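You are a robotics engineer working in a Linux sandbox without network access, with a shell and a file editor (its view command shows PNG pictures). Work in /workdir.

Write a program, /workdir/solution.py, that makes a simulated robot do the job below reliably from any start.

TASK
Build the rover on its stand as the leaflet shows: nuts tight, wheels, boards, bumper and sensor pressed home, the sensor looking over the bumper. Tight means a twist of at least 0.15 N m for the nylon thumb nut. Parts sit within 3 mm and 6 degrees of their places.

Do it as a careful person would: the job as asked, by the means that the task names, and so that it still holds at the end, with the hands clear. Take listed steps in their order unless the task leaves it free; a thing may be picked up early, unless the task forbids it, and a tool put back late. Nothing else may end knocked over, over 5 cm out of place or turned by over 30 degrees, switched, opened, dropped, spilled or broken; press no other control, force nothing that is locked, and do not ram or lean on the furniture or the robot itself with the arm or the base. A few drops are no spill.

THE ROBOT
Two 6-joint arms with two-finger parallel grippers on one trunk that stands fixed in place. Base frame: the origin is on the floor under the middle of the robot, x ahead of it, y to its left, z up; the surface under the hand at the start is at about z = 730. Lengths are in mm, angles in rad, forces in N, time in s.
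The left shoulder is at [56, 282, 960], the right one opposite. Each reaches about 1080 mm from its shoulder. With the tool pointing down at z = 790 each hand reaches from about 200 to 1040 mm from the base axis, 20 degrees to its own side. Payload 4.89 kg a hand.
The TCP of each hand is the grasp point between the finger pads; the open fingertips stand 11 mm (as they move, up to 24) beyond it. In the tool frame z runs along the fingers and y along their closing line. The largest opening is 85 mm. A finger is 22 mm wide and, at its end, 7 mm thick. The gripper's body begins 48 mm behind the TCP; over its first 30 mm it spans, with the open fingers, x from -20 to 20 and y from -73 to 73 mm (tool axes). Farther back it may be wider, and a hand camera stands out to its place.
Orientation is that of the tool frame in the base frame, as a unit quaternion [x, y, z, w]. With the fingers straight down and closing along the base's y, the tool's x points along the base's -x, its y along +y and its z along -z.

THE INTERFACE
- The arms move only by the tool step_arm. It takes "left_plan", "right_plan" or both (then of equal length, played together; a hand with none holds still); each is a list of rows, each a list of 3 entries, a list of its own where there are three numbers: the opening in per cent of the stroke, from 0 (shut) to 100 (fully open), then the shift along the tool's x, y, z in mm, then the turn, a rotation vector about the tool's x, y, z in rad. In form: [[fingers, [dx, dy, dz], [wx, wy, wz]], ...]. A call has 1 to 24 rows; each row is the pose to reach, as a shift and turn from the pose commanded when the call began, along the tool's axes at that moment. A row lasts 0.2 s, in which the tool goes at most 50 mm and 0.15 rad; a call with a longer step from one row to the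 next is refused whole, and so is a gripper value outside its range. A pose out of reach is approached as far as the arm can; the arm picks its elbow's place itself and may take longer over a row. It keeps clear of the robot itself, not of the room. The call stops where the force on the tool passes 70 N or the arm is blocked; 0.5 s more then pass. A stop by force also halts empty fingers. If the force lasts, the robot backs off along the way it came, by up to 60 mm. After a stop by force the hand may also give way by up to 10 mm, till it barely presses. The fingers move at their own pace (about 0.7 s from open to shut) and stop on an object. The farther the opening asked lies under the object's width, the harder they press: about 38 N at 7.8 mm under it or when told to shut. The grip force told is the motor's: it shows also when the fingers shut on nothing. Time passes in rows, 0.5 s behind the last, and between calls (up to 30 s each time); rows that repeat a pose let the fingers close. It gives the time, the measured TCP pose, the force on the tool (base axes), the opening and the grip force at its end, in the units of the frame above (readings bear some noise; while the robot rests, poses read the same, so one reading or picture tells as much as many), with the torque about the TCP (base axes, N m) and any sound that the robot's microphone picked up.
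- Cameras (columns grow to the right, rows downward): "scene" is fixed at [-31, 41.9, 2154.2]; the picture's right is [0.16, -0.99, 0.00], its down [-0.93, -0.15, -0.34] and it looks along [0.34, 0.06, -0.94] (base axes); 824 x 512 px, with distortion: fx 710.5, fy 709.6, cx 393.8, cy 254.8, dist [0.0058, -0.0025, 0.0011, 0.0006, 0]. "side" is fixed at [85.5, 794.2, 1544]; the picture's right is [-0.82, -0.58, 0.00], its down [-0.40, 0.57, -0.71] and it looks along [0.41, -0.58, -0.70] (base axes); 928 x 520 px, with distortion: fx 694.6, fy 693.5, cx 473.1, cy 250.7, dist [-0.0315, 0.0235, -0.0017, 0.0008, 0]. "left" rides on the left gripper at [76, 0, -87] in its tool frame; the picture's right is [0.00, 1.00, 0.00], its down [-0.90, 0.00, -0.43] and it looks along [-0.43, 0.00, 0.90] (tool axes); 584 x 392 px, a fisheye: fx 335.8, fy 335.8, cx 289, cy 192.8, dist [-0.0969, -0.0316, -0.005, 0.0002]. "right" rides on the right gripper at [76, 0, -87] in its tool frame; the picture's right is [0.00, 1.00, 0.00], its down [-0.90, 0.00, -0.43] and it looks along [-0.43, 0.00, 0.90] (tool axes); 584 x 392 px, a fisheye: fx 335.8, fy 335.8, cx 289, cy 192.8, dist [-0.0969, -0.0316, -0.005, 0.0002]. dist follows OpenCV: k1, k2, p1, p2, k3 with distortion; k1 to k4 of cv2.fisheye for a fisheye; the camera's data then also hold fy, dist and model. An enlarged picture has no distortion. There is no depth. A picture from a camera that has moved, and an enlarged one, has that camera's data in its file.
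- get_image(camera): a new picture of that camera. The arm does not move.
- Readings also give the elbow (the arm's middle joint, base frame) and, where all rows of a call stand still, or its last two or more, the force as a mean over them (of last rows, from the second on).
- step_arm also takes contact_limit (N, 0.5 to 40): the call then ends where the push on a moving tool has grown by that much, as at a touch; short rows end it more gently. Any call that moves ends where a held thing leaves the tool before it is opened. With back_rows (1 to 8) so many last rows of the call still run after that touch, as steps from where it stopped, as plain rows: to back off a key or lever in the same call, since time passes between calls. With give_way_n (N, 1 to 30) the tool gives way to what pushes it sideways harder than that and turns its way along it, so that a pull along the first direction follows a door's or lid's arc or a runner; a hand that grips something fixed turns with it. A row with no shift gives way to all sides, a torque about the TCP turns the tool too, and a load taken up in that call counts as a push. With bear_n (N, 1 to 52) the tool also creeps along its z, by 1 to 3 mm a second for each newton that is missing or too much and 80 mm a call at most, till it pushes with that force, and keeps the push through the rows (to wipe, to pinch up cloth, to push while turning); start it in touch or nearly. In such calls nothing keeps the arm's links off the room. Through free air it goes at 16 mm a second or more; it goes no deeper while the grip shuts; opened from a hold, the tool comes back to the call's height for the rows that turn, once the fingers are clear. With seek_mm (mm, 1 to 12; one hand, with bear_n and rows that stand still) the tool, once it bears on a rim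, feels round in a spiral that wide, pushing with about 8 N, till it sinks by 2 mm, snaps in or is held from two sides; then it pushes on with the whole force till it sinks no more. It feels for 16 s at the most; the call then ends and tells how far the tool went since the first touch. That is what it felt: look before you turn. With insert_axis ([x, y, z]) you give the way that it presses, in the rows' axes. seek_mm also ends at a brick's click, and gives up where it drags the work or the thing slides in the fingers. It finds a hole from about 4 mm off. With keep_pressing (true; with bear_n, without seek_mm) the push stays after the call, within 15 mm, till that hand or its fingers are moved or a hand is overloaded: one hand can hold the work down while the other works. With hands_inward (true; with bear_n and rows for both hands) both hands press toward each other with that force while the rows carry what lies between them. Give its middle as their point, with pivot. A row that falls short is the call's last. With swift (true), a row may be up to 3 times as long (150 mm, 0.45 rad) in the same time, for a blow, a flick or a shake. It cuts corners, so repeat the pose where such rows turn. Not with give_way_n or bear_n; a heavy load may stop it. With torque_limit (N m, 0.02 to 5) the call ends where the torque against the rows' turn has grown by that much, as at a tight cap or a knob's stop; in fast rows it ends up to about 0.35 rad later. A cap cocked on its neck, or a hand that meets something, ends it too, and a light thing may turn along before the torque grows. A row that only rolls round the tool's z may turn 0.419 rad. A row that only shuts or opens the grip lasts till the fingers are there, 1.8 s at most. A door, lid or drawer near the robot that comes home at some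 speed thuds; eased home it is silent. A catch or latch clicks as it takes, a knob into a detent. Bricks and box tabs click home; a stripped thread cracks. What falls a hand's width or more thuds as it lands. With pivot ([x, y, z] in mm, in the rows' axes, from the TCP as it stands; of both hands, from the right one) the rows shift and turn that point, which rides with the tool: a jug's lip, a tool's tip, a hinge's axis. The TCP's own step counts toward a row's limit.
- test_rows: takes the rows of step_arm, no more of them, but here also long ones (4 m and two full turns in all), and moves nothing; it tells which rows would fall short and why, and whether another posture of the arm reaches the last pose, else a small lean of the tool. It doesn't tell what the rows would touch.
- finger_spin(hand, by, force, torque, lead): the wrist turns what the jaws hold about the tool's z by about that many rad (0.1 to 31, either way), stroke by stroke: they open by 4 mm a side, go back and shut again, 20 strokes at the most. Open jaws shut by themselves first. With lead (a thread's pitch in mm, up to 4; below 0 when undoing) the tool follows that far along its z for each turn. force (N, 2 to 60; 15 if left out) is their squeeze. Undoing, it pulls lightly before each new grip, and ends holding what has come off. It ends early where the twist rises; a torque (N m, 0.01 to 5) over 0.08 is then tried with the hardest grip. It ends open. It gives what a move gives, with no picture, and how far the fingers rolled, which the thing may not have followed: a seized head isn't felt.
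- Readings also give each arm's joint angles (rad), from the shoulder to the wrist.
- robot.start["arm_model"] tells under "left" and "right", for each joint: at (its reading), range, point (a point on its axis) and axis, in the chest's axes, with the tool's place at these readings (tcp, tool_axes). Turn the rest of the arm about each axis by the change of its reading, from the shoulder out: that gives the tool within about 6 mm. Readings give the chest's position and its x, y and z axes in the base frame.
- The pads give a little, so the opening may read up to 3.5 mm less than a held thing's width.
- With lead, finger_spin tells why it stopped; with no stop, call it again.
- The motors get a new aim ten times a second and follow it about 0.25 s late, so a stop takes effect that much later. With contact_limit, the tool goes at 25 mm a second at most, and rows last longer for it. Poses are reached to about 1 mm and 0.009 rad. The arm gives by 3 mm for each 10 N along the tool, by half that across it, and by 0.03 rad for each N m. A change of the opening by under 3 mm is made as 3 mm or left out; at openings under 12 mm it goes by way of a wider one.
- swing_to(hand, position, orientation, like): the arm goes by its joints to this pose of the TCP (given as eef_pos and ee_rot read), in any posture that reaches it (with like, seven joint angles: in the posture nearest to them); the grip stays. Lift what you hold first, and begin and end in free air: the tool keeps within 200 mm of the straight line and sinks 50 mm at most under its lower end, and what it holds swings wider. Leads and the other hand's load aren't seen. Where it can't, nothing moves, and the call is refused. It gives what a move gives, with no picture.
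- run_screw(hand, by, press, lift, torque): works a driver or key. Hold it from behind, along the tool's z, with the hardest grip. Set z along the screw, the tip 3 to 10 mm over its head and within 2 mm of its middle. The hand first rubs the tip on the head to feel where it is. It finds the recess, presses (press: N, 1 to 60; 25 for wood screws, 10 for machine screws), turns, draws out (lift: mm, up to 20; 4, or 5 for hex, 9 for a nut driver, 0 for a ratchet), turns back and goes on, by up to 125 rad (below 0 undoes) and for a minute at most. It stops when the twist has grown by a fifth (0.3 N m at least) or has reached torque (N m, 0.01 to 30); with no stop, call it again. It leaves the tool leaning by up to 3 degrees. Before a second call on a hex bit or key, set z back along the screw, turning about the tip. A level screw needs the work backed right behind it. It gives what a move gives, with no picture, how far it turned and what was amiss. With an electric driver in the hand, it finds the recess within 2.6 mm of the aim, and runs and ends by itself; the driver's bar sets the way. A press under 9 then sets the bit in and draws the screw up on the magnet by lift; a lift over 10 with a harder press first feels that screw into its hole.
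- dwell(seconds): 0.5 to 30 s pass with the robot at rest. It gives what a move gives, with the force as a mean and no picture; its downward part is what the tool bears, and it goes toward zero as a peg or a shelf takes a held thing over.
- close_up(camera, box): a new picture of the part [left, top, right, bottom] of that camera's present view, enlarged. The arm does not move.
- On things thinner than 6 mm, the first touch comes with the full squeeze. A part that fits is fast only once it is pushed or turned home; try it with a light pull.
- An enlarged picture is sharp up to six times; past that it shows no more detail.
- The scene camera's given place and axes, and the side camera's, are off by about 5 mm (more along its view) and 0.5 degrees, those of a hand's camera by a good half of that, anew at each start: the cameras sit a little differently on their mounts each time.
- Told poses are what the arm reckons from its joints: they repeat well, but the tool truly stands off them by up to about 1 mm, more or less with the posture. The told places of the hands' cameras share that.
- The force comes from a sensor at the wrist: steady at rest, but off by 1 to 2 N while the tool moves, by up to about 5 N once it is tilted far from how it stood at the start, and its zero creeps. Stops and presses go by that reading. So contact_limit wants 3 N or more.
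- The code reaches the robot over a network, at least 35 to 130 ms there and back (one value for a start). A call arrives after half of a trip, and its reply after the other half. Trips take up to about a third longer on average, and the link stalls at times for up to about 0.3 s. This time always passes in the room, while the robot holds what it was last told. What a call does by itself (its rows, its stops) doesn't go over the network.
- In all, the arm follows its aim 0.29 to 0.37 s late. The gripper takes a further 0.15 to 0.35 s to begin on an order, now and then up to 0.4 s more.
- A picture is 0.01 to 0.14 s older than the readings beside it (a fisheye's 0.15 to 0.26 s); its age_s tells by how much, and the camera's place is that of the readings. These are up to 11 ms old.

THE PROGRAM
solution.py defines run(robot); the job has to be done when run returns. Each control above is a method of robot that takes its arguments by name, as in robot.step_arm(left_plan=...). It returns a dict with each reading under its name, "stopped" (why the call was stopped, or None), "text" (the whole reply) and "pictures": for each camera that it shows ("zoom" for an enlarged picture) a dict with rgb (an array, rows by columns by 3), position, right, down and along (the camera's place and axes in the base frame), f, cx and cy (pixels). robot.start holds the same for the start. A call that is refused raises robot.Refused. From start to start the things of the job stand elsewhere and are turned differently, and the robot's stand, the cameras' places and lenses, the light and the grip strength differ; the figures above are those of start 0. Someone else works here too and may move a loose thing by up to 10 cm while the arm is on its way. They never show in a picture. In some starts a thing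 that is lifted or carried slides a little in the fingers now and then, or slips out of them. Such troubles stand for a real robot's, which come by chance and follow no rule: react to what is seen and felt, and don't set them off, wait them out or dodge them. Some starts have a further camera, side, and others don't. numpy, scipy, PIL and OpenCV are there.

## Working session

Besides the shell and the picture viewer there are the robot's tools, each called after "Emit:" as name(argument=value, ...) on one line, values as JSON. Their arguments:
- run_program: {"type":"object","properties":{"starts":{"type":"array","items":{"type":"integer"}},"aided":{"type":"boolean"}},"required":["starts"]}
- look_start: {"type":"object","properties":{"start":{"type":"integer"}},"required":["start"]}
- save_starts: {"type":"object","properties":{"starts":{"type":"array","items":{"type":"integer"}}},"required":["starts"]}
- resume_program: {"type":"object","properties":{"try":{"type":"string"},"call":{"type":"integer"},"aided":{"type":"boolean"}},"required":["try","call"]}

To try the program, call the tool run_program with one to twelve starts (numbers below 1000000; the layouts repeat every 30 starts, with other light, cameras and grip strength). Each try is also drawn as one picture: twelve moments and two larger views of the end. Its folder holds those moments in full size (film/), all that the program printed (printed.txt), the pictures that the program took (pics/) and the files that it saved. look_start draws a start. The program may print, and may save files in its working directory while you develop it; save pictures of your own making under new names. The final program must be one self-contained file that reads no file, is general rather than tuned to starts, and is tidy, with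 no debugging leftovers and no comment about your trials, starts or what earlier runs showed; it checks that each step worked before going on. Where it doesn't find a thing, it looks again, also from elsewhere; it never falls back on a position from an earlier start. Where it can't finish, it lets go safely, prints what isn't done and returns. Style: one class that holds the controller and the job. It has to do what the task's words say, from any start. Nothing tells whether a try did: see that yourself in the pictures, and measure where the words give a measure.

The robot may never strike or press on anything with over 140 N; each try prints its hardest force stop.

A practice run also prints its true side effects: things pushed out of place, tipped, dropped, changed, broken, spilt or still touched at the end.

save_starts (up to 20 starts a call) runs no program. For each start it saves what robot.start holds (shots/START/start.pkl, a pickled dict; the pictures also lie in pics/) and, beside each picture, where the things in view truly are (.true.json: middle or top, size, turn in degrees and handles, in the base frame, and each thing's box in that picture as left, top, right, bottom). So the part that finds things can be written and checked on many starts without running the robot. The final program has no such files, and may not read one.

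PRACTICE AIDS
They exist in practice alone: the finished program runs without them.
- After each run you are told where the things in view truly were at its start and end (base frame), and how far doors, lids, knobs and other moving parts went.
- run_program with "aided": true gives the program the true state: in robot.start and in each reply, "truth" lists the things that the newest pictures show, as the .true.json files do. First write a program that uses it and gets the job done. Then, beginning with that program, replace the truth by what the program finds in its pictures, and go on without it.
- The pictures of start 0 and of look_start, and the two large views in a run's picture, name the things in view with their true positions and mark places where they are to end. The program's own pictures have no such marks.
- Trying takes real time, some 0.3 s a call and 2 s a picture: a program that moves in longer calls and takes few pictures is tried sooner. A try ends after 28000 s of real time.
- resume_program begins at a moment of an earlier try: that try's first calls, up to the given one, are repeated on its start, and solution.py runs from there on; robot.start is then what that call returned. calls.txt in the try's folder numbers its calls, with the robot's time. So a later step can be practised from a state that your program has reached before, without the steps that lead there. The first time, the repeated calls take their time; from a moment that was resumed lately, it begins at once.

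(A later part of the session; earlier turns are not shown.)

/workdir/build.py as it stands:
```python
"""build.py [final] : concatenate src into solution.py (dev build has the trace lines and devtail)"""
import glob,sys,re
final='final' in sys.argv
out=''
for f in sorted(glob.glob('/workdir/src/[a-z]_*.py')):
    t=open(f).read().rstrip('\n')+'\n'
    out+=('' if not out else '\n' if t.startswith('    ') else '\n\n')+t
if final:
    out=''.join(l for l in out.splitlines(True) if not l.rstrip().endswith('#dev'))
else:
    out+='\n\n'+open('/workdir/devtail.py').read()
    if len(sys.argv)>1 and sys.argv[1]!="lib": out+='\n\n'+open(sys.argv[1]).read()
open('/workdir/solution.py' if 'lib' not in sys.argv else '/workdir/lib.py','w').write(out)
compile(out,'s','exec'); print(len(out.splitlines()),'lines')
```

```bash
cd /workdir; cat src/j_*.py src/l_*.py
```

```text
    # ------------------------------------------------------------ choosing a hand and a grasp

    def misgivings(self, side, tools):
        """What speaks against tool poses: that they lie on the other arm's side, or are like one that has failed."""
        across = np.maximum(0, SIDES[side] * (self.bench[1, 3] - tools[:, 1, 3]))
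        costs = across / 500 + np.maximum(0, across - 300) / 50
        for failed in [tool for tried, tool in self.failures if tried == side]:
            costs += 1.5 * ((np.linalg.norm(tools[:, :3, 3] - failed[:3, 3], axis=1) < 25)
                            & (np.sum(tools[:, :3, :3] * failed[:3, :3], (1, 2)) > 1 + 2 * np.cos(np.radians(20))))
        return costs

    def holding(self, side, thing, poses, push=-EZ, lean=90.0, among=slice(None)):
        """For each grasp, the least awkward of these poses to hold a thing at, its cost and the fingers' room."""
        options, poses = grasps(thing.part), np.array(poses)
        tools = (poses[:, None] @ options.tools[among]).reshape(-1, 4, 4)
        leans = np.degrees(np.arccos(np.clip(tools[:, :3, 2] @ push, -1, 1)))
        costs, rooms, fair = np.full(len(tools), np.inf), np.zeros(len(tools)), leans < lean
        widths = np.tile(options.widths[among], len(poses))
        costs[fair], rooms[fair] = strain(side, self.relief(but=thing), tools[fair], widths[fair])
        costs += (leans / 50) ** 2 + self.misgivings(side, tools)
        costs, rooms = costs.reshape(len(poses), -1), rooms.reshape(len(poses), -1)
        best = costs.argmin(0), np.arange(costs.shape[1])
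        return Record(costs=costs[best], poses=poses[best[0]], rooms=rooms[best])

    def fittings(self, thing, spots):
        """For each hand and each of these places, how the thing can be held there."""
        def ends(spot):
            return shifted(goal_of(spot), -spot.early * push_of(spot)) @ thing.part.turns

        return [(side, spot, self.holding(side, thing, ends(spot), push_of(spot), spot.lean))
                for side in SIDES for spot in spots if SIDES[side] * push_of(spot)[1] < 0.5]

    def transfer(self, side, thing, taking, leaving, spot=None, among=None):
        """The best way to take a thing from where it is to where it is wanted, in one hold."""
        options = grasps(thing.part)
        among = np.arange(len(options.costs)) if among is None else among
        costs = options.costs[among] + taking.costs[among] + leaving.costs
        i = costs.argmin()
        return Record(cost=costs[i], hand=self.hands[side], thing=thing, spot=spot, grasp=options.tools[among[i]],
                      width=options.widths[among[i]], start=taking.poses[among[i]], end=leaving.poses[i],
                      room=taking.rooms[among[i]], end_room=leaving.rooms[i], then=None)

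    def carrying(self, side, thing, taking, ends, among):
        """The best way to take a thing, by one of these grasps, to one of these poses on the mat."""
        return self.transfer(side, thing, taking, self.holding(side, thing, ends, among=among), among=among)

    def free_spots(self, thing):
        """A few clear places on the mat, away from the rover, to put a thing down."""
        cells = np.stack(np.meshgrid(*(np.arange(0, n, 4) for n in MAP_SIZE), [0], indexing="ij"), -1)[:, :, 0]
        mat = self.bench[2, 3] - STAND_HEIGHT
        points = cells + np.r_[MAP_CORNER, mat]
        x, y, _ = np.moveaxis(place(inverse(self.bench), points), 2, 0)
        clear = (np.abs(self.relief(but=thing)[2][::4, ::4] - mat) < 0.5) & ((np.abs(y) > 128) | (x > 125))
        room = 4 * cv2.distanceTransform(clear.astype(np.uint8), cv2.DIST_L2, 5)
        merit = np.where(room > 0.8 * thing.part.body.radius + 6,
                         np.minimum(room, 75) - np.abs(y) / 25 - np.maximum(0, -x) / 8, -np.inf)
        spots = []
        for side in (1, -1, 1, -1):
            on_side = np.where(side * y > 0, merit, -np.inf)
            if np.isfinite(on_side.max()):
                spots.append(points[np.unravel_index(on_side.argmax(), merit.shape)])
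                merit[np.linalg.norm(points - spots[-1], axis=2) < 90] = -np.inf
        return spots

    def resting_poses(self, thing, rests):
        """Poses on free spots of the mat, in these attitudes turned every way."""
        part = thing.part
        ends = [frame(axes=turn(EZ, yaw) @ rest) for rest in rests for yaw in range(0, 360, 30)]
        return np.array([shifted(end, spot - np.r_[place(end, part.body.middle)[:2], lowest(part, end)])
                         for spot in self.free_spots(thing) for end in ends]).reshape(-1, 4, 4)

    def laying(self, thing, attitudes):
        """The best way to put a thing on a free spot in one of these attitudes."""
        plans, ends = [Record(cost=np.inf)], self.resting_poses(thing, attitudes)
        for side in SIDES:
            taking = self.holding(side, thing, thing.pose @ thing.part.turns)
            among = shortlist(thing.part, taking.costs)
            if len(among) and len(ends):
                plans.append(self.carrying(side, thing, taking, ends, among))
        return min(plans, key=lambda plan: plan.cost)

    def righting(self, thing):
        """The way to let go of a thing on a free spot as nearly upright as one hold can bring it."""
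        for tilt in (0, 30, 45, 60, 75, 90, 120, 150, 180):
            plan = self.laying(thing, [turn(axis, tilt) for axis in (EX, -EX, EY, -EY)[:1 if thing.part.round else 4]])
            if np.isfinite(plan.cost):
                break
        return plan

    def ready_poses(self, thing, fittings):
        """A few poses on free spots of the mat from which a thing can go straight into its place."""
        wanted = [EZ] if thing.part is WHEEL else [goal_of(spot)[2, :3] for _, spot, _ in fittings]
        return [end for end in self.resting_poses(thing, thing.part.rests)
                if min(angle(up, end[2, :3]) for up in wanted) < 10][:24:3]

    def shifting(self, thing, takings, fittings):
        """The best way to put a thing down elsewhere on the mat, with an eye to the holds that have to follow."""
        part, costs = thing.part, grasps(thing.part).costs
        ready, firsts, seconds = self.ready_poses(thing, fittings), {}, []
        for side in SIDES if ready else ():
            firsts[side] = shortlist(part, takings[side].costs)
            direct = [fitting.costs for other, _, fitting in fittings if other == side] + [costs + np.inf]
            for onward in (np.min(direct, 0), self.holding(side, thing, ready).costs + 6):
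                among = shortlist(part, onward)
                seconds.append((side, among, (costs + onward)[among]))
        best = Record(cost=np.inf)
        for end in self.resting_poses(thing, part.rests):
            plan = min((self.carrying(side, thing, takings[side], [end], among)
                        for side, among in firsts.items() if len(among)), key=lambda plan: plan.cost, default=best)
            if plan.cost < best.cost:
                later = np.inf
                for side, among, onward in seconds:
                    if onward.min(initial=np.inf) < min(later, best.cost - plan.cost):
                        later = min(later, np.min(onward + self.holding(side, thing, [end], among=among).costs))
                plan.cost += later
                best = min(best, plan, key=lambda plan: plan.cost)
        return best

    def handing(self, thing, takings, fittings):
        """The best way to turn a thing over: one hand passes it, in the air, to the other, which lays it ready."""
        part, options, ready, pairs = thing.part, grasps(thing.part), self.ready_poses(thing, fittings), []
        for taker in self.hands.values() if ready else ():
            taking, leaving = takings[self.other(taker).side], self.holding(taker.side, thing, ready)
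            pairs += [(options.costs[i] + taking.costs[i] + options.costs[j] + leaving.costs[j], i, j, taker, leaving)
                      for i in shortlist(part, taking.costs) for j in shortlist(part, leaving.costs)]
        for cost, i, j, taker, leaving in sorted(pairs, key=lambda pair: pair[0])[:4000]:
            giver = self.other(taker)
            for same in part.turns[::6 if part.round else 1]:
                first, second = (options.tools[i], options.widths[i]), (same @ options.tools[j], options.widths[j])
                if not can_share(first, second):
                    continue
                between = meeting({giver.side: first[0], taker.side: second[0]})
                if between is not None:
                    then = Record(hand=taker, thing=thing, spot=None, grasp=second[0], width=second[1], start=between,
                                  end=leaving.poses[j] @ inverse(same), end_room=leaving.rooms[j])
                    return Record(cost=cost + HANDING_OVER, hand=giver, thing=thing, grasp=first[0], width=first[1],
                                  start=takings[giver.side].poses[i], room=takings[giver.side].rooms[i], then=then)
        return Record(cost=np.inf)

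    def pinching(self, thing):
        """The best way to get any hold at all of a thing that is hemmed in."""
        tools, widths, costs = map(np.array, zip(*pinches(thing)))
        plans = []
        for side, hand in self.hands.items():
            awkwardness, rooms = strain(side, self.relief(but=thing), tools, widths)
            total = costs + awkwardness + self.misgivings(side, tools)
            i = total.argmin()
            plans.append(Record(cost=total[i], hand=hand, thing=thing, grasp=inverse(thing.pose) @ tools[i],
                                width=widths[i], start=thing.pose, room=rooms[i]))
        return min(plans, key=lambda plan: plan.cost)

    def plan(self, things, spots):
        """The best next move toward filling one of these places with one of these things."""
        plans, known = [], []
        for thing in things:
            fittings = self.fittings(thing, spots)
            takings = {side: self.holding(side, thing, thing.pose @ thing.part.turns) for side in SIDES}
            plans += [self.transfer(side, thing, takings[side], fitting, spot) for side, spot, fitting in fittings]
            known.append((thing, takings, fittings))
        if min(plan.cost for plan in plans) > 5.5:
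            plans += [self.shifting(*entry) for entry in known]
        if min(plan.cost for plan in plans) > HANDING_OVER + 1:
            plans += [self.handing(*entry) for entry in known]
        if min(plan.cost for plan in plans) == np.inf:
            plans += [self.righting(thing) for thing in things]
        return min(plans, key=lambda plan: plan.cost)
    # ------------------------------------------------------------ the job

    def advance(self, spots):
        """One move toward filling one of these places: the part goes in, or is laid so that it can."""
        part = spots[0].part
        things = self.seek(part)
        if not things:
            return self.uncover(part)
        plan = self.plan(things, spots)
        thing = plan.thing if np.isfinite(plan.cost) else things[0]
        central = np.isfinite(plan.cost) and abs(middle_of(thing)[1] - self.bench[1, 3]) < 250
        self.inspect(thing, plan.hand if central else self.nearer_hand(middle_of(thing)))
        if not self.carry_out(self.plan([thing], spots)) and not self.free(thing):
            raise Trouble(f"there is no way to hold the {part.name}")

    def carry_out(self, plan):
        """Move a thing as planned; gives whether there was a way to."""
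        if not np.isfinite(plan.cost):
            return False
        self.pick(plan)
        if plan.then:
            self.hand_over(plan.hand, plan.then)
            plan = plan.then
        if plan.spot:
            self.insert(plan)
        else:
            self.set_down(plan.hand, plan.end, plan.end_room)
        return True

    def near_rover(self, thing, margin, shift=(0, 0, 0)):
        """Whether a loose thing on the mat comes this near to the rover, or would if the rover were shifted."""
        x, y, z = (place(inverse(self.chassis.pose) @ thing.pose, thing.part.body.hull) - shift).T
        return not thing.fitted and z.min() < -6 and np.any((np.abs(x - 8) < 107 + margin) & (np.abs(y) < 79 + margin))

    def free(self, thing):
        """Bring a thing that offers no proper hold into the open; gives whether there was a way."""
        if self.near_rover(thing, 18):
            self.make_room(thing.part, middle_of(thing))
            return True
        plan = self.pinching(thing)
        if np.isfinite(plan.cost):
            self.tumbled.add(thing.part.name)
            self.pick(plan)
            self.put_away(plan.hand)
        return np.isfinite(plan.cost)

    def uncover(self, part):
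        """A part that shows nowhere may lie under the rover or lean on it: slide the stand off its place, or back."""
        self.searches += 1
        if self.searches > MOST_SEARCHES or self.last_trace is None:
            raise GivingUp(f"the {part.name} is nowhere to be seen")
        away = self.chassis.pose[:3, 3] - self.bench[:3, 3]
        far = np.linalg.norm(away) > 15
        self.make_room(part, self.chassis.pose[:3, 3] + 120 * unit(away) if far else self.last_trace)

    def make_room(self, part, point):
        """Slide the stand away from a point where a part may lie against it; the part has to be found anew."""
        x, y, _ = place(inverse(self.chassis.pose), point)
        if abs(y) > 35 or abs(x - 8) < 100:
            self.shunt(-np.copysign(40, y) * EY)
        else:
            self.shunt((-22 if x > 0 else 40) * EX)
        for thing in self.loose(part):
            if np.linalg.norm(middle_of(thing) - point) < 5:
                self.forget(thing)
        self.lose(part, point)

    def shunt(self, by):
        """Slide the stand along one of its own axes with the shut fingertips, once its way is clear."""
        for thing in list(self.things):
            ahead = place(inverse(self.chassis.pose), middle_of(thing)) @ by > 0
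            if ahead and self.knows(thing) and self.near_rover(thing, 12, by):
                self.lay_aside(thing)
        way, length = self.chassis.pose[:3, :3] @ unit(by), np.linalg.norm(by)
        start = -unit(by) * (14 + np.max(-STAND.corners @ unit(by))) + EZ * (fingertip(0) - 7)
        tools = np.array([self.chassis.pose @ frame(start + aside * np.cross(EZ, unit(by)), turn(EZ, yaw) @ DOWN)
                          for aside in (0, -8, 8, -18, 18) for yaw in (0, 90, 180, 270)])
        hand = self.nearer_hand(tools[0, :3, 3])
        costs = (strain(hand.side, self.relief(), tools, np.zeros(len(tools)))[0] + np.arange(len(tools)) // 4
                 + np.abs(tools[:, :3, 0] @ way) / 2 + self.misgivings(hand.side, tools))
        if not np.isfinite(costs.min()):
            raise Trouble("there is no way to push the stand")
        tool, hand.fingers = tools[costs.argmin()], 0.0
        trace("SHUNT", by, hand.side, costs.argmin(), costs.min())  #dev
        self.failures.append((hand.side, tool))
        self.travel(hand, shifted(tool, 70 * EZ))
        self.move(hand, tool, stride=5, contact_limit=5)
        self.failures.pop()
        self.rover_in_doubt, hand.way_in = True, way
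        self.move(hand, shifted(tool, (length + 8) * way), stride=4, contact_limit=30)
        trace("shunted", self.told[hand.side + "_ft_force"])  #dev
        self.shift_rover(shifted(self.landmark().pose, length * way))
        self.withdraw(hand)
        self.find_rover(hand)

    def put_stand_back(self):
        for axis in (EX, EY):
            off = place(inverse(self.chassis.pose), self.bench[:3, 3]) @ axis
            if abs(off) > 15:
                self.shunt(off * axis)

    def in_the_way(self, thing, wanted):
        """Whether a loose thing lies on the rover or, when the wheels are wanted, where they need room."""
        x, y, z = place(inverse(self.chassis.pose) @ thing.pose, thing.part.body.hull).T
        width = 70 * (z > -3)
        if wanted is WHEEL and thing.part is not WHEEL:
            width = np.where(z > 13 - STAND_HEIGHT, 125, 92)
        return not thing.fitted and not thing.stays and np.any((np.abs(x) < 115) & (np.abs(y) < width))

    def lay_aside(self, thing):
        """Put a thing on a free spot, as it lies or else upright; gives whether there was a way to."""
        self.inspect(thing, self.nearer_hand(middle_of(thing)))
        return (self.carry_out(self.laying(thing, [levelled(thing.part, thing.pose)[0][:3, :3]]))
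                or self.carry_out(self.righting(thing)))

    def move_aside(self, thing):
        thing.stays = not self.lay_aside(thing) and not self.free(thing)

    def recover(self):
        """After a trouble: both hands clear and empty, and the rover found again."""
        for hand in sorted(self.hands.values(), key=lambda hand: hand.load is None):
            self.settle(hand)
            if not self.holds(hand) and hand.way_in is None and 5 < self.opening(hand) and hand.fingers == 0:
                self.set_fingers(hand, self.opening(hand) + 2 * LEAST_GAP)
            if hand.aim[2, 3] < TABLE + 200:
                self.withdraw(hand)
        for hand in self.hands.values():
            if hand.load:
                self.put_away(hand)
        if self.steps and self.rover_in_doubt:
            self.find_rover(min(self.hands.values(), key=lambda hand: apart(hand.aim, self.bench)[0]))

    def attempt(self, action, *arguments):
        """Try one action, and clear up first if the last one went wrong; gives whether it worked."""
        try:
            if self.upset:
                self.recover()
                self.upset = False
            else:
                action(*arguments)
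                return True
        except (Trouble, self.robot.Refused, ValueError, LookupError, ArithmeticError, cv2.error) as trouble:
            print(f"Trouble: {trouble}")
            trace("TROUBLE", trouble, "" if isinstance(trouble, Trouble) else traceback.format_exc())  #dev
            self.upset, self.troubles = True, self.troubles + 1
            if self.troubles > MOST_TROUBLES:
                raise GivingUp("too much has gone wrong") from trouble
        return False

    def do_step(self, spots):
        """Fill all places of one step of the leaflet."""
        self.troubles = self.searches = 0
        for _ in range(8 * len(spots) + 3 * MOST_TROUBLES):
            if all(spot.done for spot in spots):
                return
            slack = [spot for spot in spots if spot.thing and not spot.done]
            hindering = [thing for thing in self.things if self.in_the_way(thing, spots[0].part)]
            self.lost = [(part, point) for part, point in self.lost if self.missing(part)]
            if self.lost:
                self.attempt(self.track_down)
            elif hindering:
                self.attempt(self.move_aside, hindering[0])
            elif slack:
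                self.attempt(self.tighten, slack[0])
            else:
                self.attempt(self.advance, [spot for spot in spots if not spot.done])
            checkpoint(self, "move")  #dev
        raise GivingUp(f"the {spots[0].part.name} can't be brought into its place")

    def reseat(self, stand):
        """Take the rover by its middle board, slide it between the fences of the stand and press it down."""
        thing = next(thing for thing in self.things if thing.part is CONTROLLER)
        takings = {side: self.holding(side, thing, [thing.pose]) for side in SIDES}
        plan = min((self.transfer(side, thing, taking, taking) for side, taking in takings.items()),
                   key=lambda plan: plan.cost)
        if not np.isfinite(plan.cost):
            raise Trouble("there is no way to hold the rover")
        hand, change = plan.hand, stand @ inverse(self.chassis.pose)
        self.approach(plan)
        self.take(plan)
        hand.load, self.rover_in_doubt, end = None, True, change @ hand.aim
        self.move(hand, shifted(end, EZ * (hand.aim[2, 3] - end[2, 3])), stride=1)
        self.press_home(hand, -EZ, (8,))
        self.set_fingers(hand, plan.width + 2 + 2 * LEAST_GAP)
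        self.shift_rover(change @ self.landmark().pose)
        self.withdraw(hand)

    def look_over(self):
        """A last look at the rover from both sides; parts that don't show in their places count as not done."""
        views = []
        for hand in self.hands.values():
            middle = place(self.chassis.pose, (0, 0, 25))
            self.go_to_see(hand, middle, (-0.35, 0.6 * SIDES[hand.side], 1), 270)
            views.append(self.look(hand, middle, 135))
        self.sight_rover(views)
        stand, share = self.sight_stand(views)
        trace("stand", share, show(self.chassis.pose, stand))  #dev
        if share > SEEN and np.any(apart(stand, self.chassis.pose) > np.array([2.2, 4])):
            self.reseat(stand)
            raise Trouble("the chassis lay askew on its stand")
        for spot in itertools.chain(*self.steps[2:]):
            thing, others = spot.thing, self.bodies(but=spot.thing)
            pose = fit(spot.part.body, thing.pose, views, (1.5, 1, 0.7), others, IN_PLACE)
            trace("last", spot.part.name, edge_share(spot.part.body, pose, views, others), show(thing.pose, pose))  #dev
            if edge_share(spot.part.body, pose, views, others) < 0.7 * SEEN:
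                spot.done = False

    def finish(self):
        """Leave the table with empty hands."""
        self.troubles = 0
        while not self.attempt(lambda: [self.park(hand) for hand in self.hands.values()]):
            pass

    def build(self):
        try:
            for stage in (self.locate, self.survey, self.take_stock):
                while not self.attempt(stage):
                    pass
            checkpoint(self, "survey")  #dev
            self.assemble()
        except GivingUp as reason:
            print(f"Stopped: {reason}")
        with contextlib.suppress(GivingUp):
            self.finish()
        undone = [spot.part.name for spot in itertools.chain(*self.steps) if not spot.done]
        print("The rover is built." if self.steps and not undone else f"Not done: {', '.join(undone) or 'everything'}")

    def assemble(self):
        for spots in self.steps:
            self.do_step(spots)
        for stage in (self.put_stand_back, self.look_over):
            while not self.attempt(stage):
                pass


def run(robot):
    RoverBuilder(robot).build()
```

```bash
cd /workdir; cat src/k_*.py; cat t30.py
```

```text
    # ------------------------------------------------------------ picking up and putting down

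    def approach(self, plan):
        """Bring the open fingers over a thing, and take a last look at it from there."""
        hand, thing, name = plan.hand, plan.thing, plan.thing.part.name
        trace("PLAN", name, hand.side, "cost", plan.cost, "w", plan.width, "room", plan.room, "at", middle_of(thing).round(), "z", (plan.start @ plan.grasp)[:3, 2], "tip", place(plan.grasp, (0, 0, fingertip(plan.width))), *(("spot" if plan.spot else "shift", plan.end_room, plan.end[:3, 3].round(), (plan.end @ plan.grasp)[:3, 2]) if hasattr(plan, "end") else ("pass" if hasattr(plan, "then") else "pinch",)))  #dev
        thing.pose = plan.start
        grasp = thing.pose @ plan.grasp
        hand.fingers = min(100.0, 100 * (plan.width + 2 * (LEAST_GAP + plan.room - 1)) / STROKE)
        self.travel(hand, shifted(grasp, HOVER * way_up(grasp)))
        self.settle(hand)
        hand.idle_force = np.array(self.told[hand.side + "_ft_force"])
        view = self.look(hand, middle_of(thing), thing.part.body.radius + 15)
        self.refit(thing, [view] + thing.views)
        thing.pose = untwisted(thing.part, thing.pose, plan.start)
        share = edge_share(thing.part.body, thing.pose, [view], self.bodies(but=thing))
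        trace("hover", name, thing.match, share, show(plan.start, thing.pose))  #dev
        if share < 0.7 * SEEN or np.any(apart(thing.pose, plan.start) > np.array([4, 8])):
            raise Trouble(f"the {name} isn't where it was")

    def pick(self, plan):
        """Take a thing as planned, and lift it."""
        hand, thing = plan.hand, plan.thing
        self.failures.append((hand.side, plan.start @ plan.grasp))
        self.approach(plan)
        self.take(plan)
        self.forget(thing)
        if lowest(thing.part, thing.pose) < self.chassis.pose[2, 3] - 6:
            self.draw_out(plan)
        elif thing.part not in (BATTERY, DECK):
            self.try_weight(plan)
        self.move(hand, shifted(hand.aim, HOVER * EZ))
        self.failures.pop()

    def take(self, plan):
        """Go in round a thing and close the fingers on it."""
        hand, thing, middle = plan.hand, plan.thing, plan.thing.part.body.middle
        self.move(hand, self.aimed(hand, thing.pose @ plan.grasp), stride=5, contact_limit=8)
        if apart(self.tool(hand), thing.pose @ plan.grasp)[0] > 4:
            raise Trouble(f"the arm doesn't reach the {thing.part.name}")
        self.set_fingers(hand, 0)
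        trace("gripped", self.opening(hand), plan.width, self.told[hand.side + "_grip_force"], self.told[hand.side + "_ft_force"])  #dev
        if not -4.5 < self.opening(hand) - plan.width < 2.5:
            self.set_fingers(hand, max(plan.width, self.opening(hand)) + 2 * LEAST_GAP)
            raise Trouble(f"the fingers didn't close on the {thing.part.name}")
        hand.load, hand.width, hand.grip = thing, self.opening(hand), inverse(self.tool(hand)) @ thing.pose
        hand.grip[1, 3] += place(inverse(plan.grasp), middle)[1] - place(hand.grip, middle)[1]

    def draw_out(self, plan):
        """Slide the held thing out from under whatever overhangs it, the shortest way."""
        hand, relief = plan.hand, self.relief()
        skin = place(self.tool(hand) @ hand.grip, surface(plan.thing.part.body.prisms, 3))
        cloud = place(self.tool(hand), np.vstack(gripper_points(round(plan.width))))
        if headroom(relief[2], skin) > -MAT_THICKNESS - 2:
            return
        for length in range(4, 70, 4):
            shifts = [length * turn(EZ, a)[:, 0] + 2 * EZ for a in range(0, 360, 15)]
            free = [shift for shift in shifts if headroom(relief[4], skin + shift) > -1
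                    and all(headroom(relief[0], cloud + share * shift) > -1 for share in (0.25, 0.5, 0.75, 1))]
            if free:
                shift = max(free, key=lambda shift: shift @ np.sum(free, 0))
                trace("draw", shift)  #dev
                self.move(hand, shifted(hand.aim, 2 * EZ))
                if not self.glide(hand, shifted(hand.aim, shift - 2 * EZ), 3, contact_limit=5):
                    return
                break
        if headroom(relief[0], place(self.tool(hand) @ hand.grip, plan.thing.part.body.corners)) < -MAT_THICKNESS - 2:
            self.release(hand, plan.room)
            raise Trouble(f"the {plan.thing.part.name} is caught under something")

    def try_weight(self, plan):
        """Lift a thing a little off the rover; if the rover comes with it, it is fast in a place and stays there."""
        hand, thing, start = plan.hand, plan.thing, plan.hand.aim
        self.move(hand, shifted(start, 6 * EZ))
        self.settle(hand)
        trace("weight", hand.idle_force - self.told[hand.side + "_ft_force"])  #dev
        if hand.idle_force[2] - self.told[hand.side + "_ft_force"][2] > 1.8:
            self.move(hand, start)
            self.release(hand, plan.room)
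            for spot in itertools.chain(*self.steps):
                vacant = spot.part is thing.part and spot.host.thing and not spot.thing
                if vacant and apart(goal_of(spot), thing.pose)[0] < 9:
                    thing.fitted, spot.thing, spot.done = True, thing, spot.part is not NUT
            raise Trouble(f"the {thing.part.name} is fast on the rover")

    def hand_over(self, giver, plan):
        """Pass the held thing to the other hand, in mid-air."""
        taker, thing, body = plan.hand, plan.thing, plan.thing.part.body
        self.travel(giver, plan.start @ inverse(giver.grip))
        seen = self.sight_load(giver, self.look_at_load(giver))
        thing.pose = self.tool(giver) @ giver.grip
        held, wanted = (inverse(giver.grip), giver.width), (plan.grasp, plan.width)
        if not seen or apart(thing.pose, plan.start)[0] > 25 or not clear_of(*wanted, *held, 0):
            raise Trouble(f"the {thing.part.name} can't be handed over as it is held")
        taker.fingers = min(100.0, 100 * (plan.width + 2 * LEAST_GAP + 1) / STROKE)
        self.travel(taker, thing.pose @ plan.grasp @ frame(-STAND_OFF * EZ), alone=False)
        try:
            self.move(taker, thing.pose @ plan.grasp @ frame(-HOVER * EZ))
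            self.settle(taker)
            view = self.look(taker, middle_of(thing), body.radius + 15)
            pose = fit(body, thing.pose, [view], (3, 2, 1.5, 1, 0.7), spread=HANDED)
            trace("offered", edge_share(body, pose, [view]), show(thing.pose, pose))  #dev
            if not self.holds(giver):
                raise Trouble(f"the {thing.part.name} slipped out of the fingers")
            thing.pose = untwisted(thing.part, pose, thing.pose)
            self.take(plan)
            giver.load = None
            self.set_fingers(giver, giver.width + 2 * LEAST_GAP + 1)
        finally:
            empty = giver if taker.load else taker
            self.move(empty, empty.aim @ frame(-20 * EZ), empty.aim @ frame(-STAND_OFF * EZ))

    def aimed(self, hand, target, share=0.5):
        """What to command so that the tool, which stands a little off its aim, comes to this pose."""
        return nudged(target, share * step_between(self.tool(hand), hand.aim))

    def look_at_load(self, hand):
        self.settle(hand)
        body = hand.load.part.body
        return self.look(hand, place(self.tool(hand) @ hand.grip, body.middle), body.radius + 15)

    def sight_load(self, hand, view):
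        """Find how the held thing sits in the fingers, where it may have slid; gives whether it shows there."""
        if not self.holds(hand):
            raise Trouble("the load slipped out of the fingers")
        part, tool, pads = hand.load.part, view.tool, frame((0, 0, fingertip(hand.width) - 6))
        expected, tries = tool @ hand.grip, []
        slides = sorted(itertools.product((-4, 0, 4), (0, 4, 9), (-20, 0, 20)), key=np.linalg.norm)
        for spread, (x, z, degrees) in [(HELD_FAST, (0, 0, 0))] + [(HELD_LOOSELY, slide) for slide in slides]:
            guess = tool @ pads @ frame((x, 0, z), turn(EY, degrees)) @ inverse(pads) @ hand.grip
            pose = fit(part.body, guess, [view], (2.5, 1.5, 1, 0.7, 0.5, 0.4), (), spread, axes=tool[:3, :3])
            pose = untwisted(part, pose, expected)
            doubt = 0.03 * bool(tries) + np.sum(apart(expected, pose) / np.array([80, 300]))
            tries.append((edge_share(part.body, pose, [view]) - doubt, -len(tries), pose))
            if len(tries) > 1 and max(tries)[0] > 0.7:
                break
        pose = max(tries)[2]
        trace("load", max(tries)[0], -max(tries)[1], len(tries), show(hand.grip, inverse(tool) @ pose))  #dev
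        hand.grip = inverse(tool) @ pose
        return max(tries)[0] > 0.8 * SEEN

    def release(self, hand, room):
        """Let go of the held thing where it is."""
        thing, hand.load = hand.load, None
        thing.pose, thing.views = self.tool(hand) @ hand.grip, []
        self.things.append(thing)
        self.set_fingers(hand, hand.width + 2 + 2 * (LEAST_GAP + max(room, 1) - 1))

    def withdraw(self, hand):
        """Take the hand out from among things: back along the way it pushed, if it did, and up."""
        if hand.way_in is not None:
            self.move(hand, shifted(hand.aim, -20 * hand.way_in))
            hand.way_in = None
        self.move(hand, shifted(hand.aim, HOVER * way_up(hand.aim)))

    def set_down(self, hand, end, room):
        """Put the held thing on the mat at this pose, or as near as the fingers can come."""
        thing = hand.load
        self.travel(hand, shifted(end, HOVER * EZ) @ inverse(hand.grip))
        seen = self.sight_load(hand, self.look_at_load(hand))
        tool = end @ inverse(hand.grip)
        self.move(hand, shifted(tool, HOVER * EZ))
        if not self.glide(hand, shifted(tool, 6 * EZ), 5, contact_limit=6):
            self.feel(hand, -8 * EZ, 4)
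        if levelled(thing.part, end)[1] > 5:
            self.tumbled.add(thing.part.name)
        self.release(hand, room)
        if not seen:
            self.forget(thing)
            self.lose(thing.part, middle_of(thing))
        self.withdraw(hand)

    def put_away(self, hand):
        """Put the held thing down on a free spot, whichever way it can rest in the present hold."""
        part = hand.load.part
        ends = self.resting_poses(hand.load, part.rests + [DOWN @ hand.grip[:3, :3]])
        for above in (0, 5, 12, 25):
            tools = frame(above * EZ) @ ends @ inverse(hand.grip)
            costs, rooms = strain(hand.side, self.relief(), tools, np.full(len(ends), hand.width))
            if np.isfinite(costs).any():
                best = np.argmin(costs + [levelled(part, end)[1] / 3 for end in ends])
                return self.set_down(hand, ends[best], rooms[best])
        raise Trouble(f"there is no place to put the {part.name} down")

    # ------------------------------------------------------------ fitting parts

    def feel(self, hand, shift, force):
        """Go slowly till the hand meets something; gives whether it did."""
        stopped = self.glide(hand, shifted(hand.aim, shift), 1.6, contact_limit=force)
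        return bool(stopped)

    def press(self, hand, way, force, seconds=1.6, **options):
        """Bear on what the hand meets along this direction."""
        self.play(hand, [hand.aim] * round(5 * seconds), bear_n=force, insert_axis=(way @ hand.aim[:3, :3]).tolist(),
                  **options)

    def press_home(self, hand, way, forces):
        """Press harder and harder till something snaps or the hand slides on; then take the push off."""
        start = self.tool(hand)[:3, 3]
        for force in forces:
            self.press(hand, way, max(3.0, force - hand.idle_force @ way))
            trace("pressed", force, self.heard, (self.tool(hand)[:3, 3] - start) @ way, self.told[hand.side + "_ft_force"] - hand.idle_force)  #dev
            if "snap" in self.heard or (self.tool(hand)[:3, 3] - start) @ way > 8:
                break
        here = self.tool(hand)
        hand.aim = shifted(here, GIVE * force * (way + (way @ here[:3, 2]) * here[:3, 2]))
        self.play(hand, [here] * 2)

    def hold_down(self, hand):
        """Bear on the battery with shut fingers, so that the stand doesn't slide under a push from the side."""
        tips = self.chassis.pose @ frame((0, 0, BATTERY.body.high[2] + fingertip(0)), turn(EZ, 180) @ DOWN)
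        hand.fingers = 0.0
        self.travel(hand, shifted(tips, 50 * EZ), alone=False)
        self.move(hand, shifted(tips, 8 * EZ))
        self.press(hand, -EZ, 35, 2, keep_pressing=True)
        hand.way_in = -EZ
        trace("holding", show(self.tool(hand), tips), self.told[hand.side + "_ft_force"])  #dev

    def tool_for(self, hand, spot, way_round, short):
        """The tool's pose at which the held thing stands this far short of its place."""
        return shifted(goal_of(spot) @ way_round, -short * push_of(spot)) @ inverse(hand.grip)

    def line_up(self, hand, spot, way_round):
        """Bring the held thing, by sight, to just short of its place."""
        body = spot.part.body
        for short in spot.depth + np.array([5, 1.5, 1.5, 1.5]):
            self.settle(hand)
            middle = (place(self.tool(hand) @ hand.grip, body.middle) + place(goal_of(spot), body.middle)) / 2
            view = self.look(hand, middle, max(55, body.radius + 25))
            seen = self.sight_load(hand, view)
            self.sight_rover([view], spot.host.thing, [(body, view.tool @ hand.grip)])
            trace("off", show(self.tool(hand), self.tool_for(hand, spot, way_round, 0)))  #dev
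            if not seen or not self.has_room(hand, self.tool_for(hand, spot, way_round, spot.early + 2)):
                raise Trouble(f"the {spot.part.name} has slid too far in the fingers")
            hand.idle_force = np.array(self.told[hand.side + "_ft_force"])
            target = self.tool_for(hand, spot, way_round, short)
            off = step_between(self.tool(hand), target)
            self.move(hand, self.aimed(hand, target, 1))
            hand.way_in = push_of(spot)
            sideways, twist = np.linalg.norm(np.cross(off[:3], hand.way_in)), np.degrees(np.linalg.norm(off[3:]))
            if short < spot.depth + 2 and sideways < 1.5 and twist < 1.2:
                break

    def enter(self, hand, spot, way_round):
        """Lead the lined-up thing past the rim of its place; gives whether it went in."""
        def short():
            return (self.tool_for(hand, spot, way_round, 0)[:3, 3] - self.tool(hand)[:3, 3]) @ push

        push = push_of(spot)
        self.feel(hand, push * (4 if spot.early else spot.depth + 3), 3.5 if spot.early else 5)
        trace("in", short(), show(self.tool(hand), self.tool_for(hand, spot, way_round, 0)), self.told[hand.side + "_ft_force"] - hand.idle_force)  #dev
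        for force, options in ((7, {}), (7, {}), (12, {"seek_mm": 2})):
            if short() > spot.entered and not self.heard:
                self.press(hand, push, max(3.0, force - hand.idle_force @ push), **options)
                trace("sought", force, short(), show(self.tool(hand), self.tool_for(hand, spot, way_round, 0)), self.told[hand.side + "_ft_force"] - hand.idle_force)  #dev
        return short() <= spot.entered + 0.5 or "snap" in self.heard

    def poke(self, hand, spot):
        """Press a part home with the tips of the shut fingers."""
        push, body = push_of(spot), spot.part.body
        aside = 3.0 if spot.part is BUMPER else 0.0
        top = 100 * (1 - cast(body, np.array([aside, 0, 100]), np.array([[aside, 0, 0]]))[0][0])
        tips = surface(finger_prisms(0), 1) @ hand.aim[:3, :3].T
        foremost = tips[tips @ push > np.max(tips @ push) - 0.3].mean(0)
        touch = frame(place(goal_of(spot), (aside, 0, top)) - foremost, hand.aim[:3, :3])
        self.move(hand, shifted(hand.aim, -push * max(0, 25 + (hand.aim[:3, 3] - touch[:3, 3]) @ push)))
        self.set_fingers(hand, 0)
        self.move(hand, shifted(touch, -25 * push))
        self.settle(hand)
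        self.move(hand, self.aimed(hand, shifted(touch, -push * (spot.depth + 3)), 1))
        hand.way_in = push
        self.feel(hand, push * (spot.depth + 5), 5)
        trace("poke", show(self.tool(hand), touch))  #dev
        self.press_home(hand, push, (28, 36))
        self.withdraw(hand)

    def seated(self, hand, thing, spot, slack=0.0):
        """Whether the thing is seen in its place, or within `slack` mm more of it; if not at once, from closer by."""
        part, views = thing.part, []
        for toward in (None, (-0.3, 0.4, 1), (-0.3, -0.4, 1)):
            middle = place(goal_of(spot), part.body.middle)
            if toward:
                self.go_to_see(hand, middle, toward - 0.5 * push_of(spot) * [1, 1, 0], 230)
            self.settle(hand)
            views.append(self.look(hand, middle, max(55, part.body.radius + 25)))
            self.sight_rover(views[-1:], spot.host.thing)
            goal = min(goal_of(spot) @ part.turns, key=lambda pose: apart(pose, thing.pose)[1])
            goal = untwisted(part, goal, thing.pose)
            others = self.bodies(but=thing)
            poses = [fit(part.body, start, views, (2, 1.5, 1, 0.7, 0.5), others, spread)
                     for start, spread in ((goal, IN_PLACE), (goal, ROUGHLY), (thing.pose, ROUGHLY))]
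            shares = [edge_share(part.body, pose, views, others) for pose in poses] + np.array([0.06, 0, 0])
            thing.pose = untwisted(part, poses[shares.argmax()], goal)
            trace("check", part.name, shares, show(goal, thing.pose))  #dev
            if shares.max() > SEEN and np.all(apart(goal, thing.pose) < np.array([2.2 + slack, 4 + slack])):
                thing.pose = thing.pose if slack else goal
                return True
        if shares.max() < SEEN:
            self.forget(thing)
            self.lose(part, middle)
        return False

    def insert(self, plan):
        """Put the held thing into its place, make it fast there, and see that it is."""
        hand, thing, spot, push = plan.hand, plan.thing, plan.spot, push_of(plan.spot)
        way_round = inverse(goal_of(spot)) @ shifted(plan.end, spot.early * push)
        self.travel(hand, self.tool_for(hand, spot, way_round, spot.depth + 20))
        if spot.part is WHEEL:
            self.hold_down(self.other(hand))
        self.heard = ""
        self.failures.append((hand.side, plan.end @ plan.grasp))
        for _ in range(3):
            self.line_up(hand, spot, way_round)
            if self.enter(hand, spot, way_round):
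                break
            self.move(hand, self.tool_for(hand, spot, way_round, spot.depth + 12))
        else:
            raise Trouble(f"the {spot.part.name} doesn't go in")
        if not spot.early:
            self.press_home(hand, push, (18, 23, 28) if spot.snaps else (8,))
        self.release(hand, 1 if spot.early else plan.end_room)
        hand.way_in = None
        self.withdraw(hand)
        for _ in range(2):
            if spot.snaps and "snap" not in self.heard and self.seated(hand, thing, spot, spot.depth):
                self.travel(hand, shifted(self.tool_for(hand, spot, way_round, spot.early), HOVER * EZ), alone=False)
                self.poke(hand, spot)
        if spot.part is WHEEL:
            self.withdraw(self.other(hand))
        if "snap" in self.heard or spot.part is NUT:
            thing.pose = goal_of(spot) @ way_round
        elif spot.snaps or not self.seated(hand, thing, spot):
            raise Trouble(f"the {spot.part.name} isn't home")
        self.failures.pop()
        thing.fitted, spot.thing, spot.done = True, thing, spot.part is not NUT

    # ------------------------------------------------------------ tightening the nuts

    def unfit(self, spot):
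        spot.thing.fitted, spot.thing, spot.done = False, None, False

    def nut_height(self, hand, spot):
        """How far the nut on this stud is seen to stand above the deck."""
        self.settle(hand)
        view = self.look(hand, place(goal_of(spot), NUT.body.middle), 55)
        self.sight_rover([view], spot.host.thing)
        poses = [fit(NUT.body, shifted(goal_of(spot), height * EZ), [view], (1.5, 1, 0.7, 0.5), spread=ON_STUD)
                 for height in range(0, 9, 2)]
        shares = [edge_share(NUT.body, pose, [view]) for pose in poses]
        trace("nut", np.array(shares), np.array([p[2, 3] - goal_of(spot)[2, 3] for p in poses]))  #dev
        height = poses[np.argmax(shares)][2, 3] - goal_of(spot)[2, 3]
        if max(shares) < 0.7 * SEEN or height < -2:
            self.tumbled.add(NUT.name)
            self.unfit(spot)
            raise Trouble("the nut doesn't sit properly on its stud")
        spot.thing.pose = shifted(goal_of(spot), height * EZ)
        return height

    def stroke(self, hand, spot):
        """The longest turn of the fingers round a nut that touches nothing: where it starts, and how far it goes."""
        tools = np.array([frame(place(goal_of(spot), (0, 0, NUT_GRIP)), turn(EZ, a) @ DOWN) for a in range(0, 360, 5)])
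        tools = tools[np.argsort(-posture(hand.side, tools).roll)]
        free = strain(hand.side, self.relief(but=spot.thing), tools, np.full(len(tools), NUT_WIDTH))[0] < 0.4
        runs = [list(run) for clear, run in itertools.groupby(range(len(tools)), free.__getitem__) if clear]
        if not runs:
            raise Trouble("there is no room to turn the nut")
        run = max(runs, key=len)[:20]
        return tools[run[0], :3, :3], np.radians(5 * (len(run) - 1))

    def twist(self, hand, by, firm):
        """One stroke on the nut between the open fingers, and back; gives whether it met resistance, and the twist."""
        def rolled(angles):
            return [start @ frame((0, 0, NUT_PITCH * a / (2 * np.pi)), turn(EZ, np.degrees(a))) for a in angles]

        start, idle, twist = hand.aim, self.told[hand.side + "_moment"], 0.0
        hand.fingers, pace, limit = (0.0, 0.055, 0.13) if firm else (100 * (NUT_WIDTH - 4.5) / STROKE, 0.2, 0.1)
        stopped = self.play(hand, [start] + rolled(np.arange(pace, by, pace)[:23]), torque_limit=limit)
        turned = step_between(start, hand.aim)[3:] @ start[:3, 2]
        while firm and stopped and twist < NUT_TORQUE and turned + 0.04 < by:
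            turned += 0.04
            self.play(hand, rolled([turned] * 3))
            twist = np.subtract(idle, self.told[hand.side + "_moment"]) @ start[:3, 2]
            trace("twist", turned, twist, self.opening(hand), self.told[hand.side + "_grip_force"], self.told[hand.side + "_ft_force"])  #dev
        gripped = abs(self.opening(hand) - NUT_WIDTH) < 3
        hand.fingers = 100 * (NUT_WIDTH + 2 * LEAST_GAP + 1) / STROKE
        self.play(hand, [hand.aim] * 3 + rolled(np.linspace(turned, 0, 7)[1:]))
        if not gripped:
            raise Trouble("the fingers didn't close on the nut")
        return bool(stopped), twist

    def tighten(self, spot):
        """Run a nut down its stud with a light grip, then tighten it slowly with a firm one."""
        def fingers_at(height):
            return frame(place(goal_of(spot), (0, 0, NUT_GRIP + height)), axes)

        hand = self.nearer_hand(goal_of(spot)[:3, 3])
        axes, by = self.stroke(hand, spot)
        hand.fingers = 100 * (NUT_WIDTH + 2 * LEAST_GAP + 1) / STROKE
        self.travel(hand, fingers_at(HOVER))
        heights, resists = [], False
        while len(heights) < 4 or heights[-1] < heights[-4] - 0.7:
            heights.append(self.nut_height(hand, spot))
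            self.move(hand, self.aimed(hand, fingers_at(max(0, heights[-1] - 0.5))), stride=5, contact_limit=8)
            for _ in range(5):
                resists, twist = self.twist(hand, by, resists or heights[-1] < 1.5)
                if twist >= NUT_TORQUE:
                    if self.nut_height(hand, spot) > 1.5:
                        raise Trouble("the nut jams on its stud")
                    spot.done = True
                    return self.withdraw(hand)
        if heights[-1] > 4:
            self.unfit(spot)
        raise Trouble("the nut doesn't come tight")
exec(open('/workdir/lib.py').read())
b=restore(None,'/workdir/runs/030_start36/ck/0077.pkl')
b.things=[t for t in b.things if t.part is not NUT]
true=np.array([755,454,737.])
for n in (41,129,227,461,700,773,788):
    v=load_view(f'/workdir/runs/030_start36/views/{n:04d}.pkl')
    found=b.sightings(NUT,v,False)
    t=thing_at(NUT,frame(true-7*EZ)); b.refit(t,[v])
    rows,cols=np.indices(v.shades.shape)
    sd=seeds(NUT,v,np.ones_like(v.shades,bool),v.f/(v.pose[2,3]-741))
    print(n,[(middle_of(f).round(),round(float(f.match),2)) for f in found],'| true',middle_of(t).round(),round(float(t.match),2),round(edge_share(NUT.body,t.pose,[v]),2),round(float(paint_share(NUT,t.pose,[v])),2),'px',project(v,true).round(),'seeds',np.round(sd).tolist(),v.gain, v.rgb[tuple(project(v,true+[0,8,7]).astype(int)[::-1])])
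```

```bash
cd /workdir; cp -r src src_030; python3 build.py lib; time python3 t30.py; cat devtail.py; cat t9.py | head -60; ls runs | tail -30; df -h /workdir | tail -1
```

```text
2519 lines
41 [(array([754., 455., 737.]), 0.47)] | true [754. 455. 737.] 0.47 0.62 0.71 px [354. 366.] seeds [[26.0, 406.0], [352.0, 364.0], [0.0, 442.0], [136.0, 366.0], [318.0, 386.0]] [0.62 0.65 0.7 ] [255 255 255]
129 [(array([754., 456., 736.]), 0.66)] | true [754. 455. 736.] 0.65 0.8 0.82 px [519. 332.] seeds [[74.0, 444.0], [516.0, 338.0], [132.0, 506.0], [170.0, 376.0], [36.0, 442.0]] [0.62 0.65 0.7 ] [254 249 224]
227 [] | true [754. 455. 737.] 0.42 0.58 0.69 px [422. 461.] seeds [[112.0, 502.0], [12.0, 538.0], [418.0, 458.0], [340.0, 280.0], [44.0, 516.0]] [0.62 0.65 0.7 ] [255 255 255]
461 [(array([637., 368., 748.]), 0.62)] | true [754. 454. 737.] 0.34 0.46 0.7 px [322. 510.] seeds [[16.0, 392.0], [320.0, 502.0], [290.0, 286.0], [92.0, 510.0], [502.0, 514.0]] [0.62 0.65 0.7 ] [255 255 255]
700 [] | true [754. 454. 737.] 0.34 0.51 0.63 px [535. 380.] seeds [[22.0, 524.0], [100.0, 304.0], [174.0, 400.0], [116.0, 518.0], [58.0, 298.0]] [0.62 0.65 0.7 ] [254 254 254]
773 [] | true [754. 454. 737.] 0.4 0.58 0.64 px [534. 381.] seeds [[20.0, 522.0], [98.0, 306.0], [174.0, 400.0], [116.0, 518.0], [56.0, 296.0]] [0.62 0.65 0.7 ] [255 255 255]
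788 [] | true [754. 455. 737.] 0.41 0.54 0.71 px [354. 366.] seeds [[24.0, 408.0], [350.0, 362.0], [0.0, 442.0], [316.0, 384.0], [352.0, 322.0]] [0.62 0.65 0.7 ] [255 255 255]
# dev only
import pickle, os, time, sys, traceback
np.set_printoptions(precision=2, suppress=True, linewidth=220)
DEV = Record(b=None, calls=0, n=0, quiet=False, file=None, t0=time.time(), drop=None, rows=None)
def trace(*a):
    line = f"[{DEV.calls} {DEV.b.told['time_s'] if DEV.b else 0:.0f}] " + " ".join(f"{x:.2f}" if isinstance(x, (float, np.floating)) else str(x) for x in a)
    if DEV.file is None: DEV.file = open('trace.txt', 'a') if DEV.b and DEV.b.robot else sys.stdout
    DEV.file.write(line + "\n"); DEV.file.flush()
def show(a, b): return step_between(a, b) * [1, 1, 1, 57.3, 57.3, 57.3]
PARTS = {p.name: p for p in LOOSE + [CHASSIS]}
class Pick(pickle.Pickler):
    def persistent_id(s, o):
        if isinstance(o, Record) and hasattr(o, 'body') and hasattr(o, 'holds'): return 'p' + o.name
class Unpick(pickle.Unpickler):
    def persistent_load(s, i): return PARTS[i[1:]]
class Counting:
    def __init__(s, robot): s.robot, s.start, s.Refused = robot, robot.start, robot.Refused
    def __getattr__(s, name):
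        def call(**k):
            DEV.calls += 1
            r = getattr(s.robot, name)(**k)
            if name in ('finger_spin',) or r.get('heard', 'snap') != 'snap':
                trace(name, {a: v for a, v in k.items() if 'plan' not in a}, {a: v for a, v in r.items() if not any(x in a for x in ('pictures', 'text', 'eef_pos', 'ee_rot', 'joint', 'elbow', 'chest', 'time_s', 'ft_force', 'moment', 'opening', 'grip_force', 'mean force')) and v})
            return r
        return call
def checkpoint(b, tag):
    state = {k: v for k, v in b.__dict__.items() if k not in ('robot', 'maps', 'told', 'locate', 'survey', 'take_stock')}
    state['told'] = {k: v for k, v in b.told.items() if k != 'pictures'}; state['calls'] = DEV.calls; state['n'] = DEV.n
    os.makedirs('ck', exist_ok=True)
    with open(f'ck/{DEV.calls:04d}.pkl', 'wb') as f: Pick(f).dump(state)
    trace('CHECKPOINT', tag, 'cpu', round(time.process_time()), 'wall', round(time.time() - DEV.t0))
def restore(robot, path):
    b = RoverBuilder.__new__(RoverBuilder); b.robot = Counting(robot) if robot else None; b.maps = {}
    b.__dict__.update(Unpick(open(path, 'rb')).load()); DEV.calls = b.calls; DEV.n = b.n; DEV.b = b
    return b
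def fresh(robot):
    DEV.b = RoverBuilder(Counting(robot)); return DEV.b
_look = RoverBuilder.look
def look(self, hand, point, half):
    v = _look(self, hand, point, half); DEV.n += 1; os.makedirs('views', exist_ok=True); v.n = DEV.calls
    d = {k: x for k, x in v.__dict__.items() if k not in ('smooth', 'shades', 'own', 'rgb')}
    d.update(own2=[(self.opening(h), self.tool(h)) for h in self.hands.values()], jpg=cv2.imencode('.jpg', v.rgb, [1, 97, cv2.IMWRITE_JPEG_SAMPLING_FACTOR, cv2.IMWRITE_JPEG_SAMPLING_FACTOR_444])[1], opening=self.opening(hand), side=hand.side, things=self.things, load=hand.load, grip=hand.grip, bench=self.bench, why=sys._getframe(1).f_code.co_name)
    with open(f'views/{DEV.calls:04d}.pkl', 'wb') as f: Pick(f).dump(d)
    return v
RoverBuilder.look = look
def load_view(path):
    v = Record(**Unpick(open(path, 'rb')).load()); v.rgb = cv2.imdecode(v.jpg, 1); v.smooth = cv2.GaussianBlur(v.rgb, (0, 0), 0.8).astype(np.float32)
    v.own = [(gripper(round(o)), t) for o, t in getattr(v, 'own2', [(v.opening, v.tool)])]; v.shades = shade_of(v); return v
def guarded(f):
    try: f()
    except Exception: print(traceback.format_exc()[-900:])
def run(robot):
    guarded(fresh(robot).build)
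def resume(robot, path, edit=None):
    b = restore(robot, '/workdir/runs/' + path)
    if edit: edit(b)
    b.locate = b.survey = b.take_stock = lambda: None
    guarded(b.build)
_restore = restore
def restore(robot, path):
    b = _restore(robot, path)
    for s in itertools.chain(*b.steps):
        if not hasattr(s, 'done'): s.done = s.thing is not None
    for k, v in dict(failures=[], last_trace=None, searches=0).items(): b.__dict__.setdefault(k, v)
    return b
exec(open('/workdir/lib.py').read())
import glob
for p in LOOSE:
    t=time.time(); print(p.name, len(grasps(p).costs), round(time.time()-t,1))
def showplan(p):
    if not np.isfinite(p.cost): print('inf'); return
    print(p.hand.side,'cost',round(p.cost,2),'w',p.width,'rooms',p.room,p.end_room,'spot' if p.spot else 'pass' if p.then else 'shift',p.end[:3,3],'z',(p.start@p.grasp)[:3,2],(p.end@p.grasp)[:3,2],'tip',place(p.grasp,(0,0,fingertip(p.width))))
    if p.then: q=p.then; print('   then',q.hand.side,q.width,'z',(q.start@q.grasp)[:3,2],(q.end@q.grasp)[:3,2],'tip',place(q.grasp,(0,0,fingertip(q.width))))
for ck,part in (('019_start22/ck/0630',DRIVER),('019_start21/ck/1408',BUMPER),('019_start21/ck/0873',RECEIVER),('019_start21/ck/1016',DRIVER),('019_start23/ck/0188',MOTOR),('019_start21/ck/1247',SERVO),('019_start21/ck/1330',SENSOR)):
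    b=restore(None,f'/workdir/runs/{ck}.pkl')
    spots=[s for s in itertools.chain(*b.steps) if s.part is part and not s.thing]
    t=time.time(); print(ck,part.name); showplan(b.plan(b.loose(part),spots)); print('   ',round(time.time()-t,1),'s')
019_start21
019_start22
019_start23
020_start20
021_start20
022_start20
023_start24
023_start25
023_start26
023_start27
024_start20
025_start28
025_start29
025_start30
025_start31
026_start20
027_start20
028_start20
029_start32
029_start33
029_start34
029_start35
030_start36
030_start37
030_start38
030_start39
030_start40
030_start41
030_start42
030_start43
/dev/vda        252G   26G   56G  32% /
real	0m7.722s
user	0m10.566s
sys	0m0.216s
```

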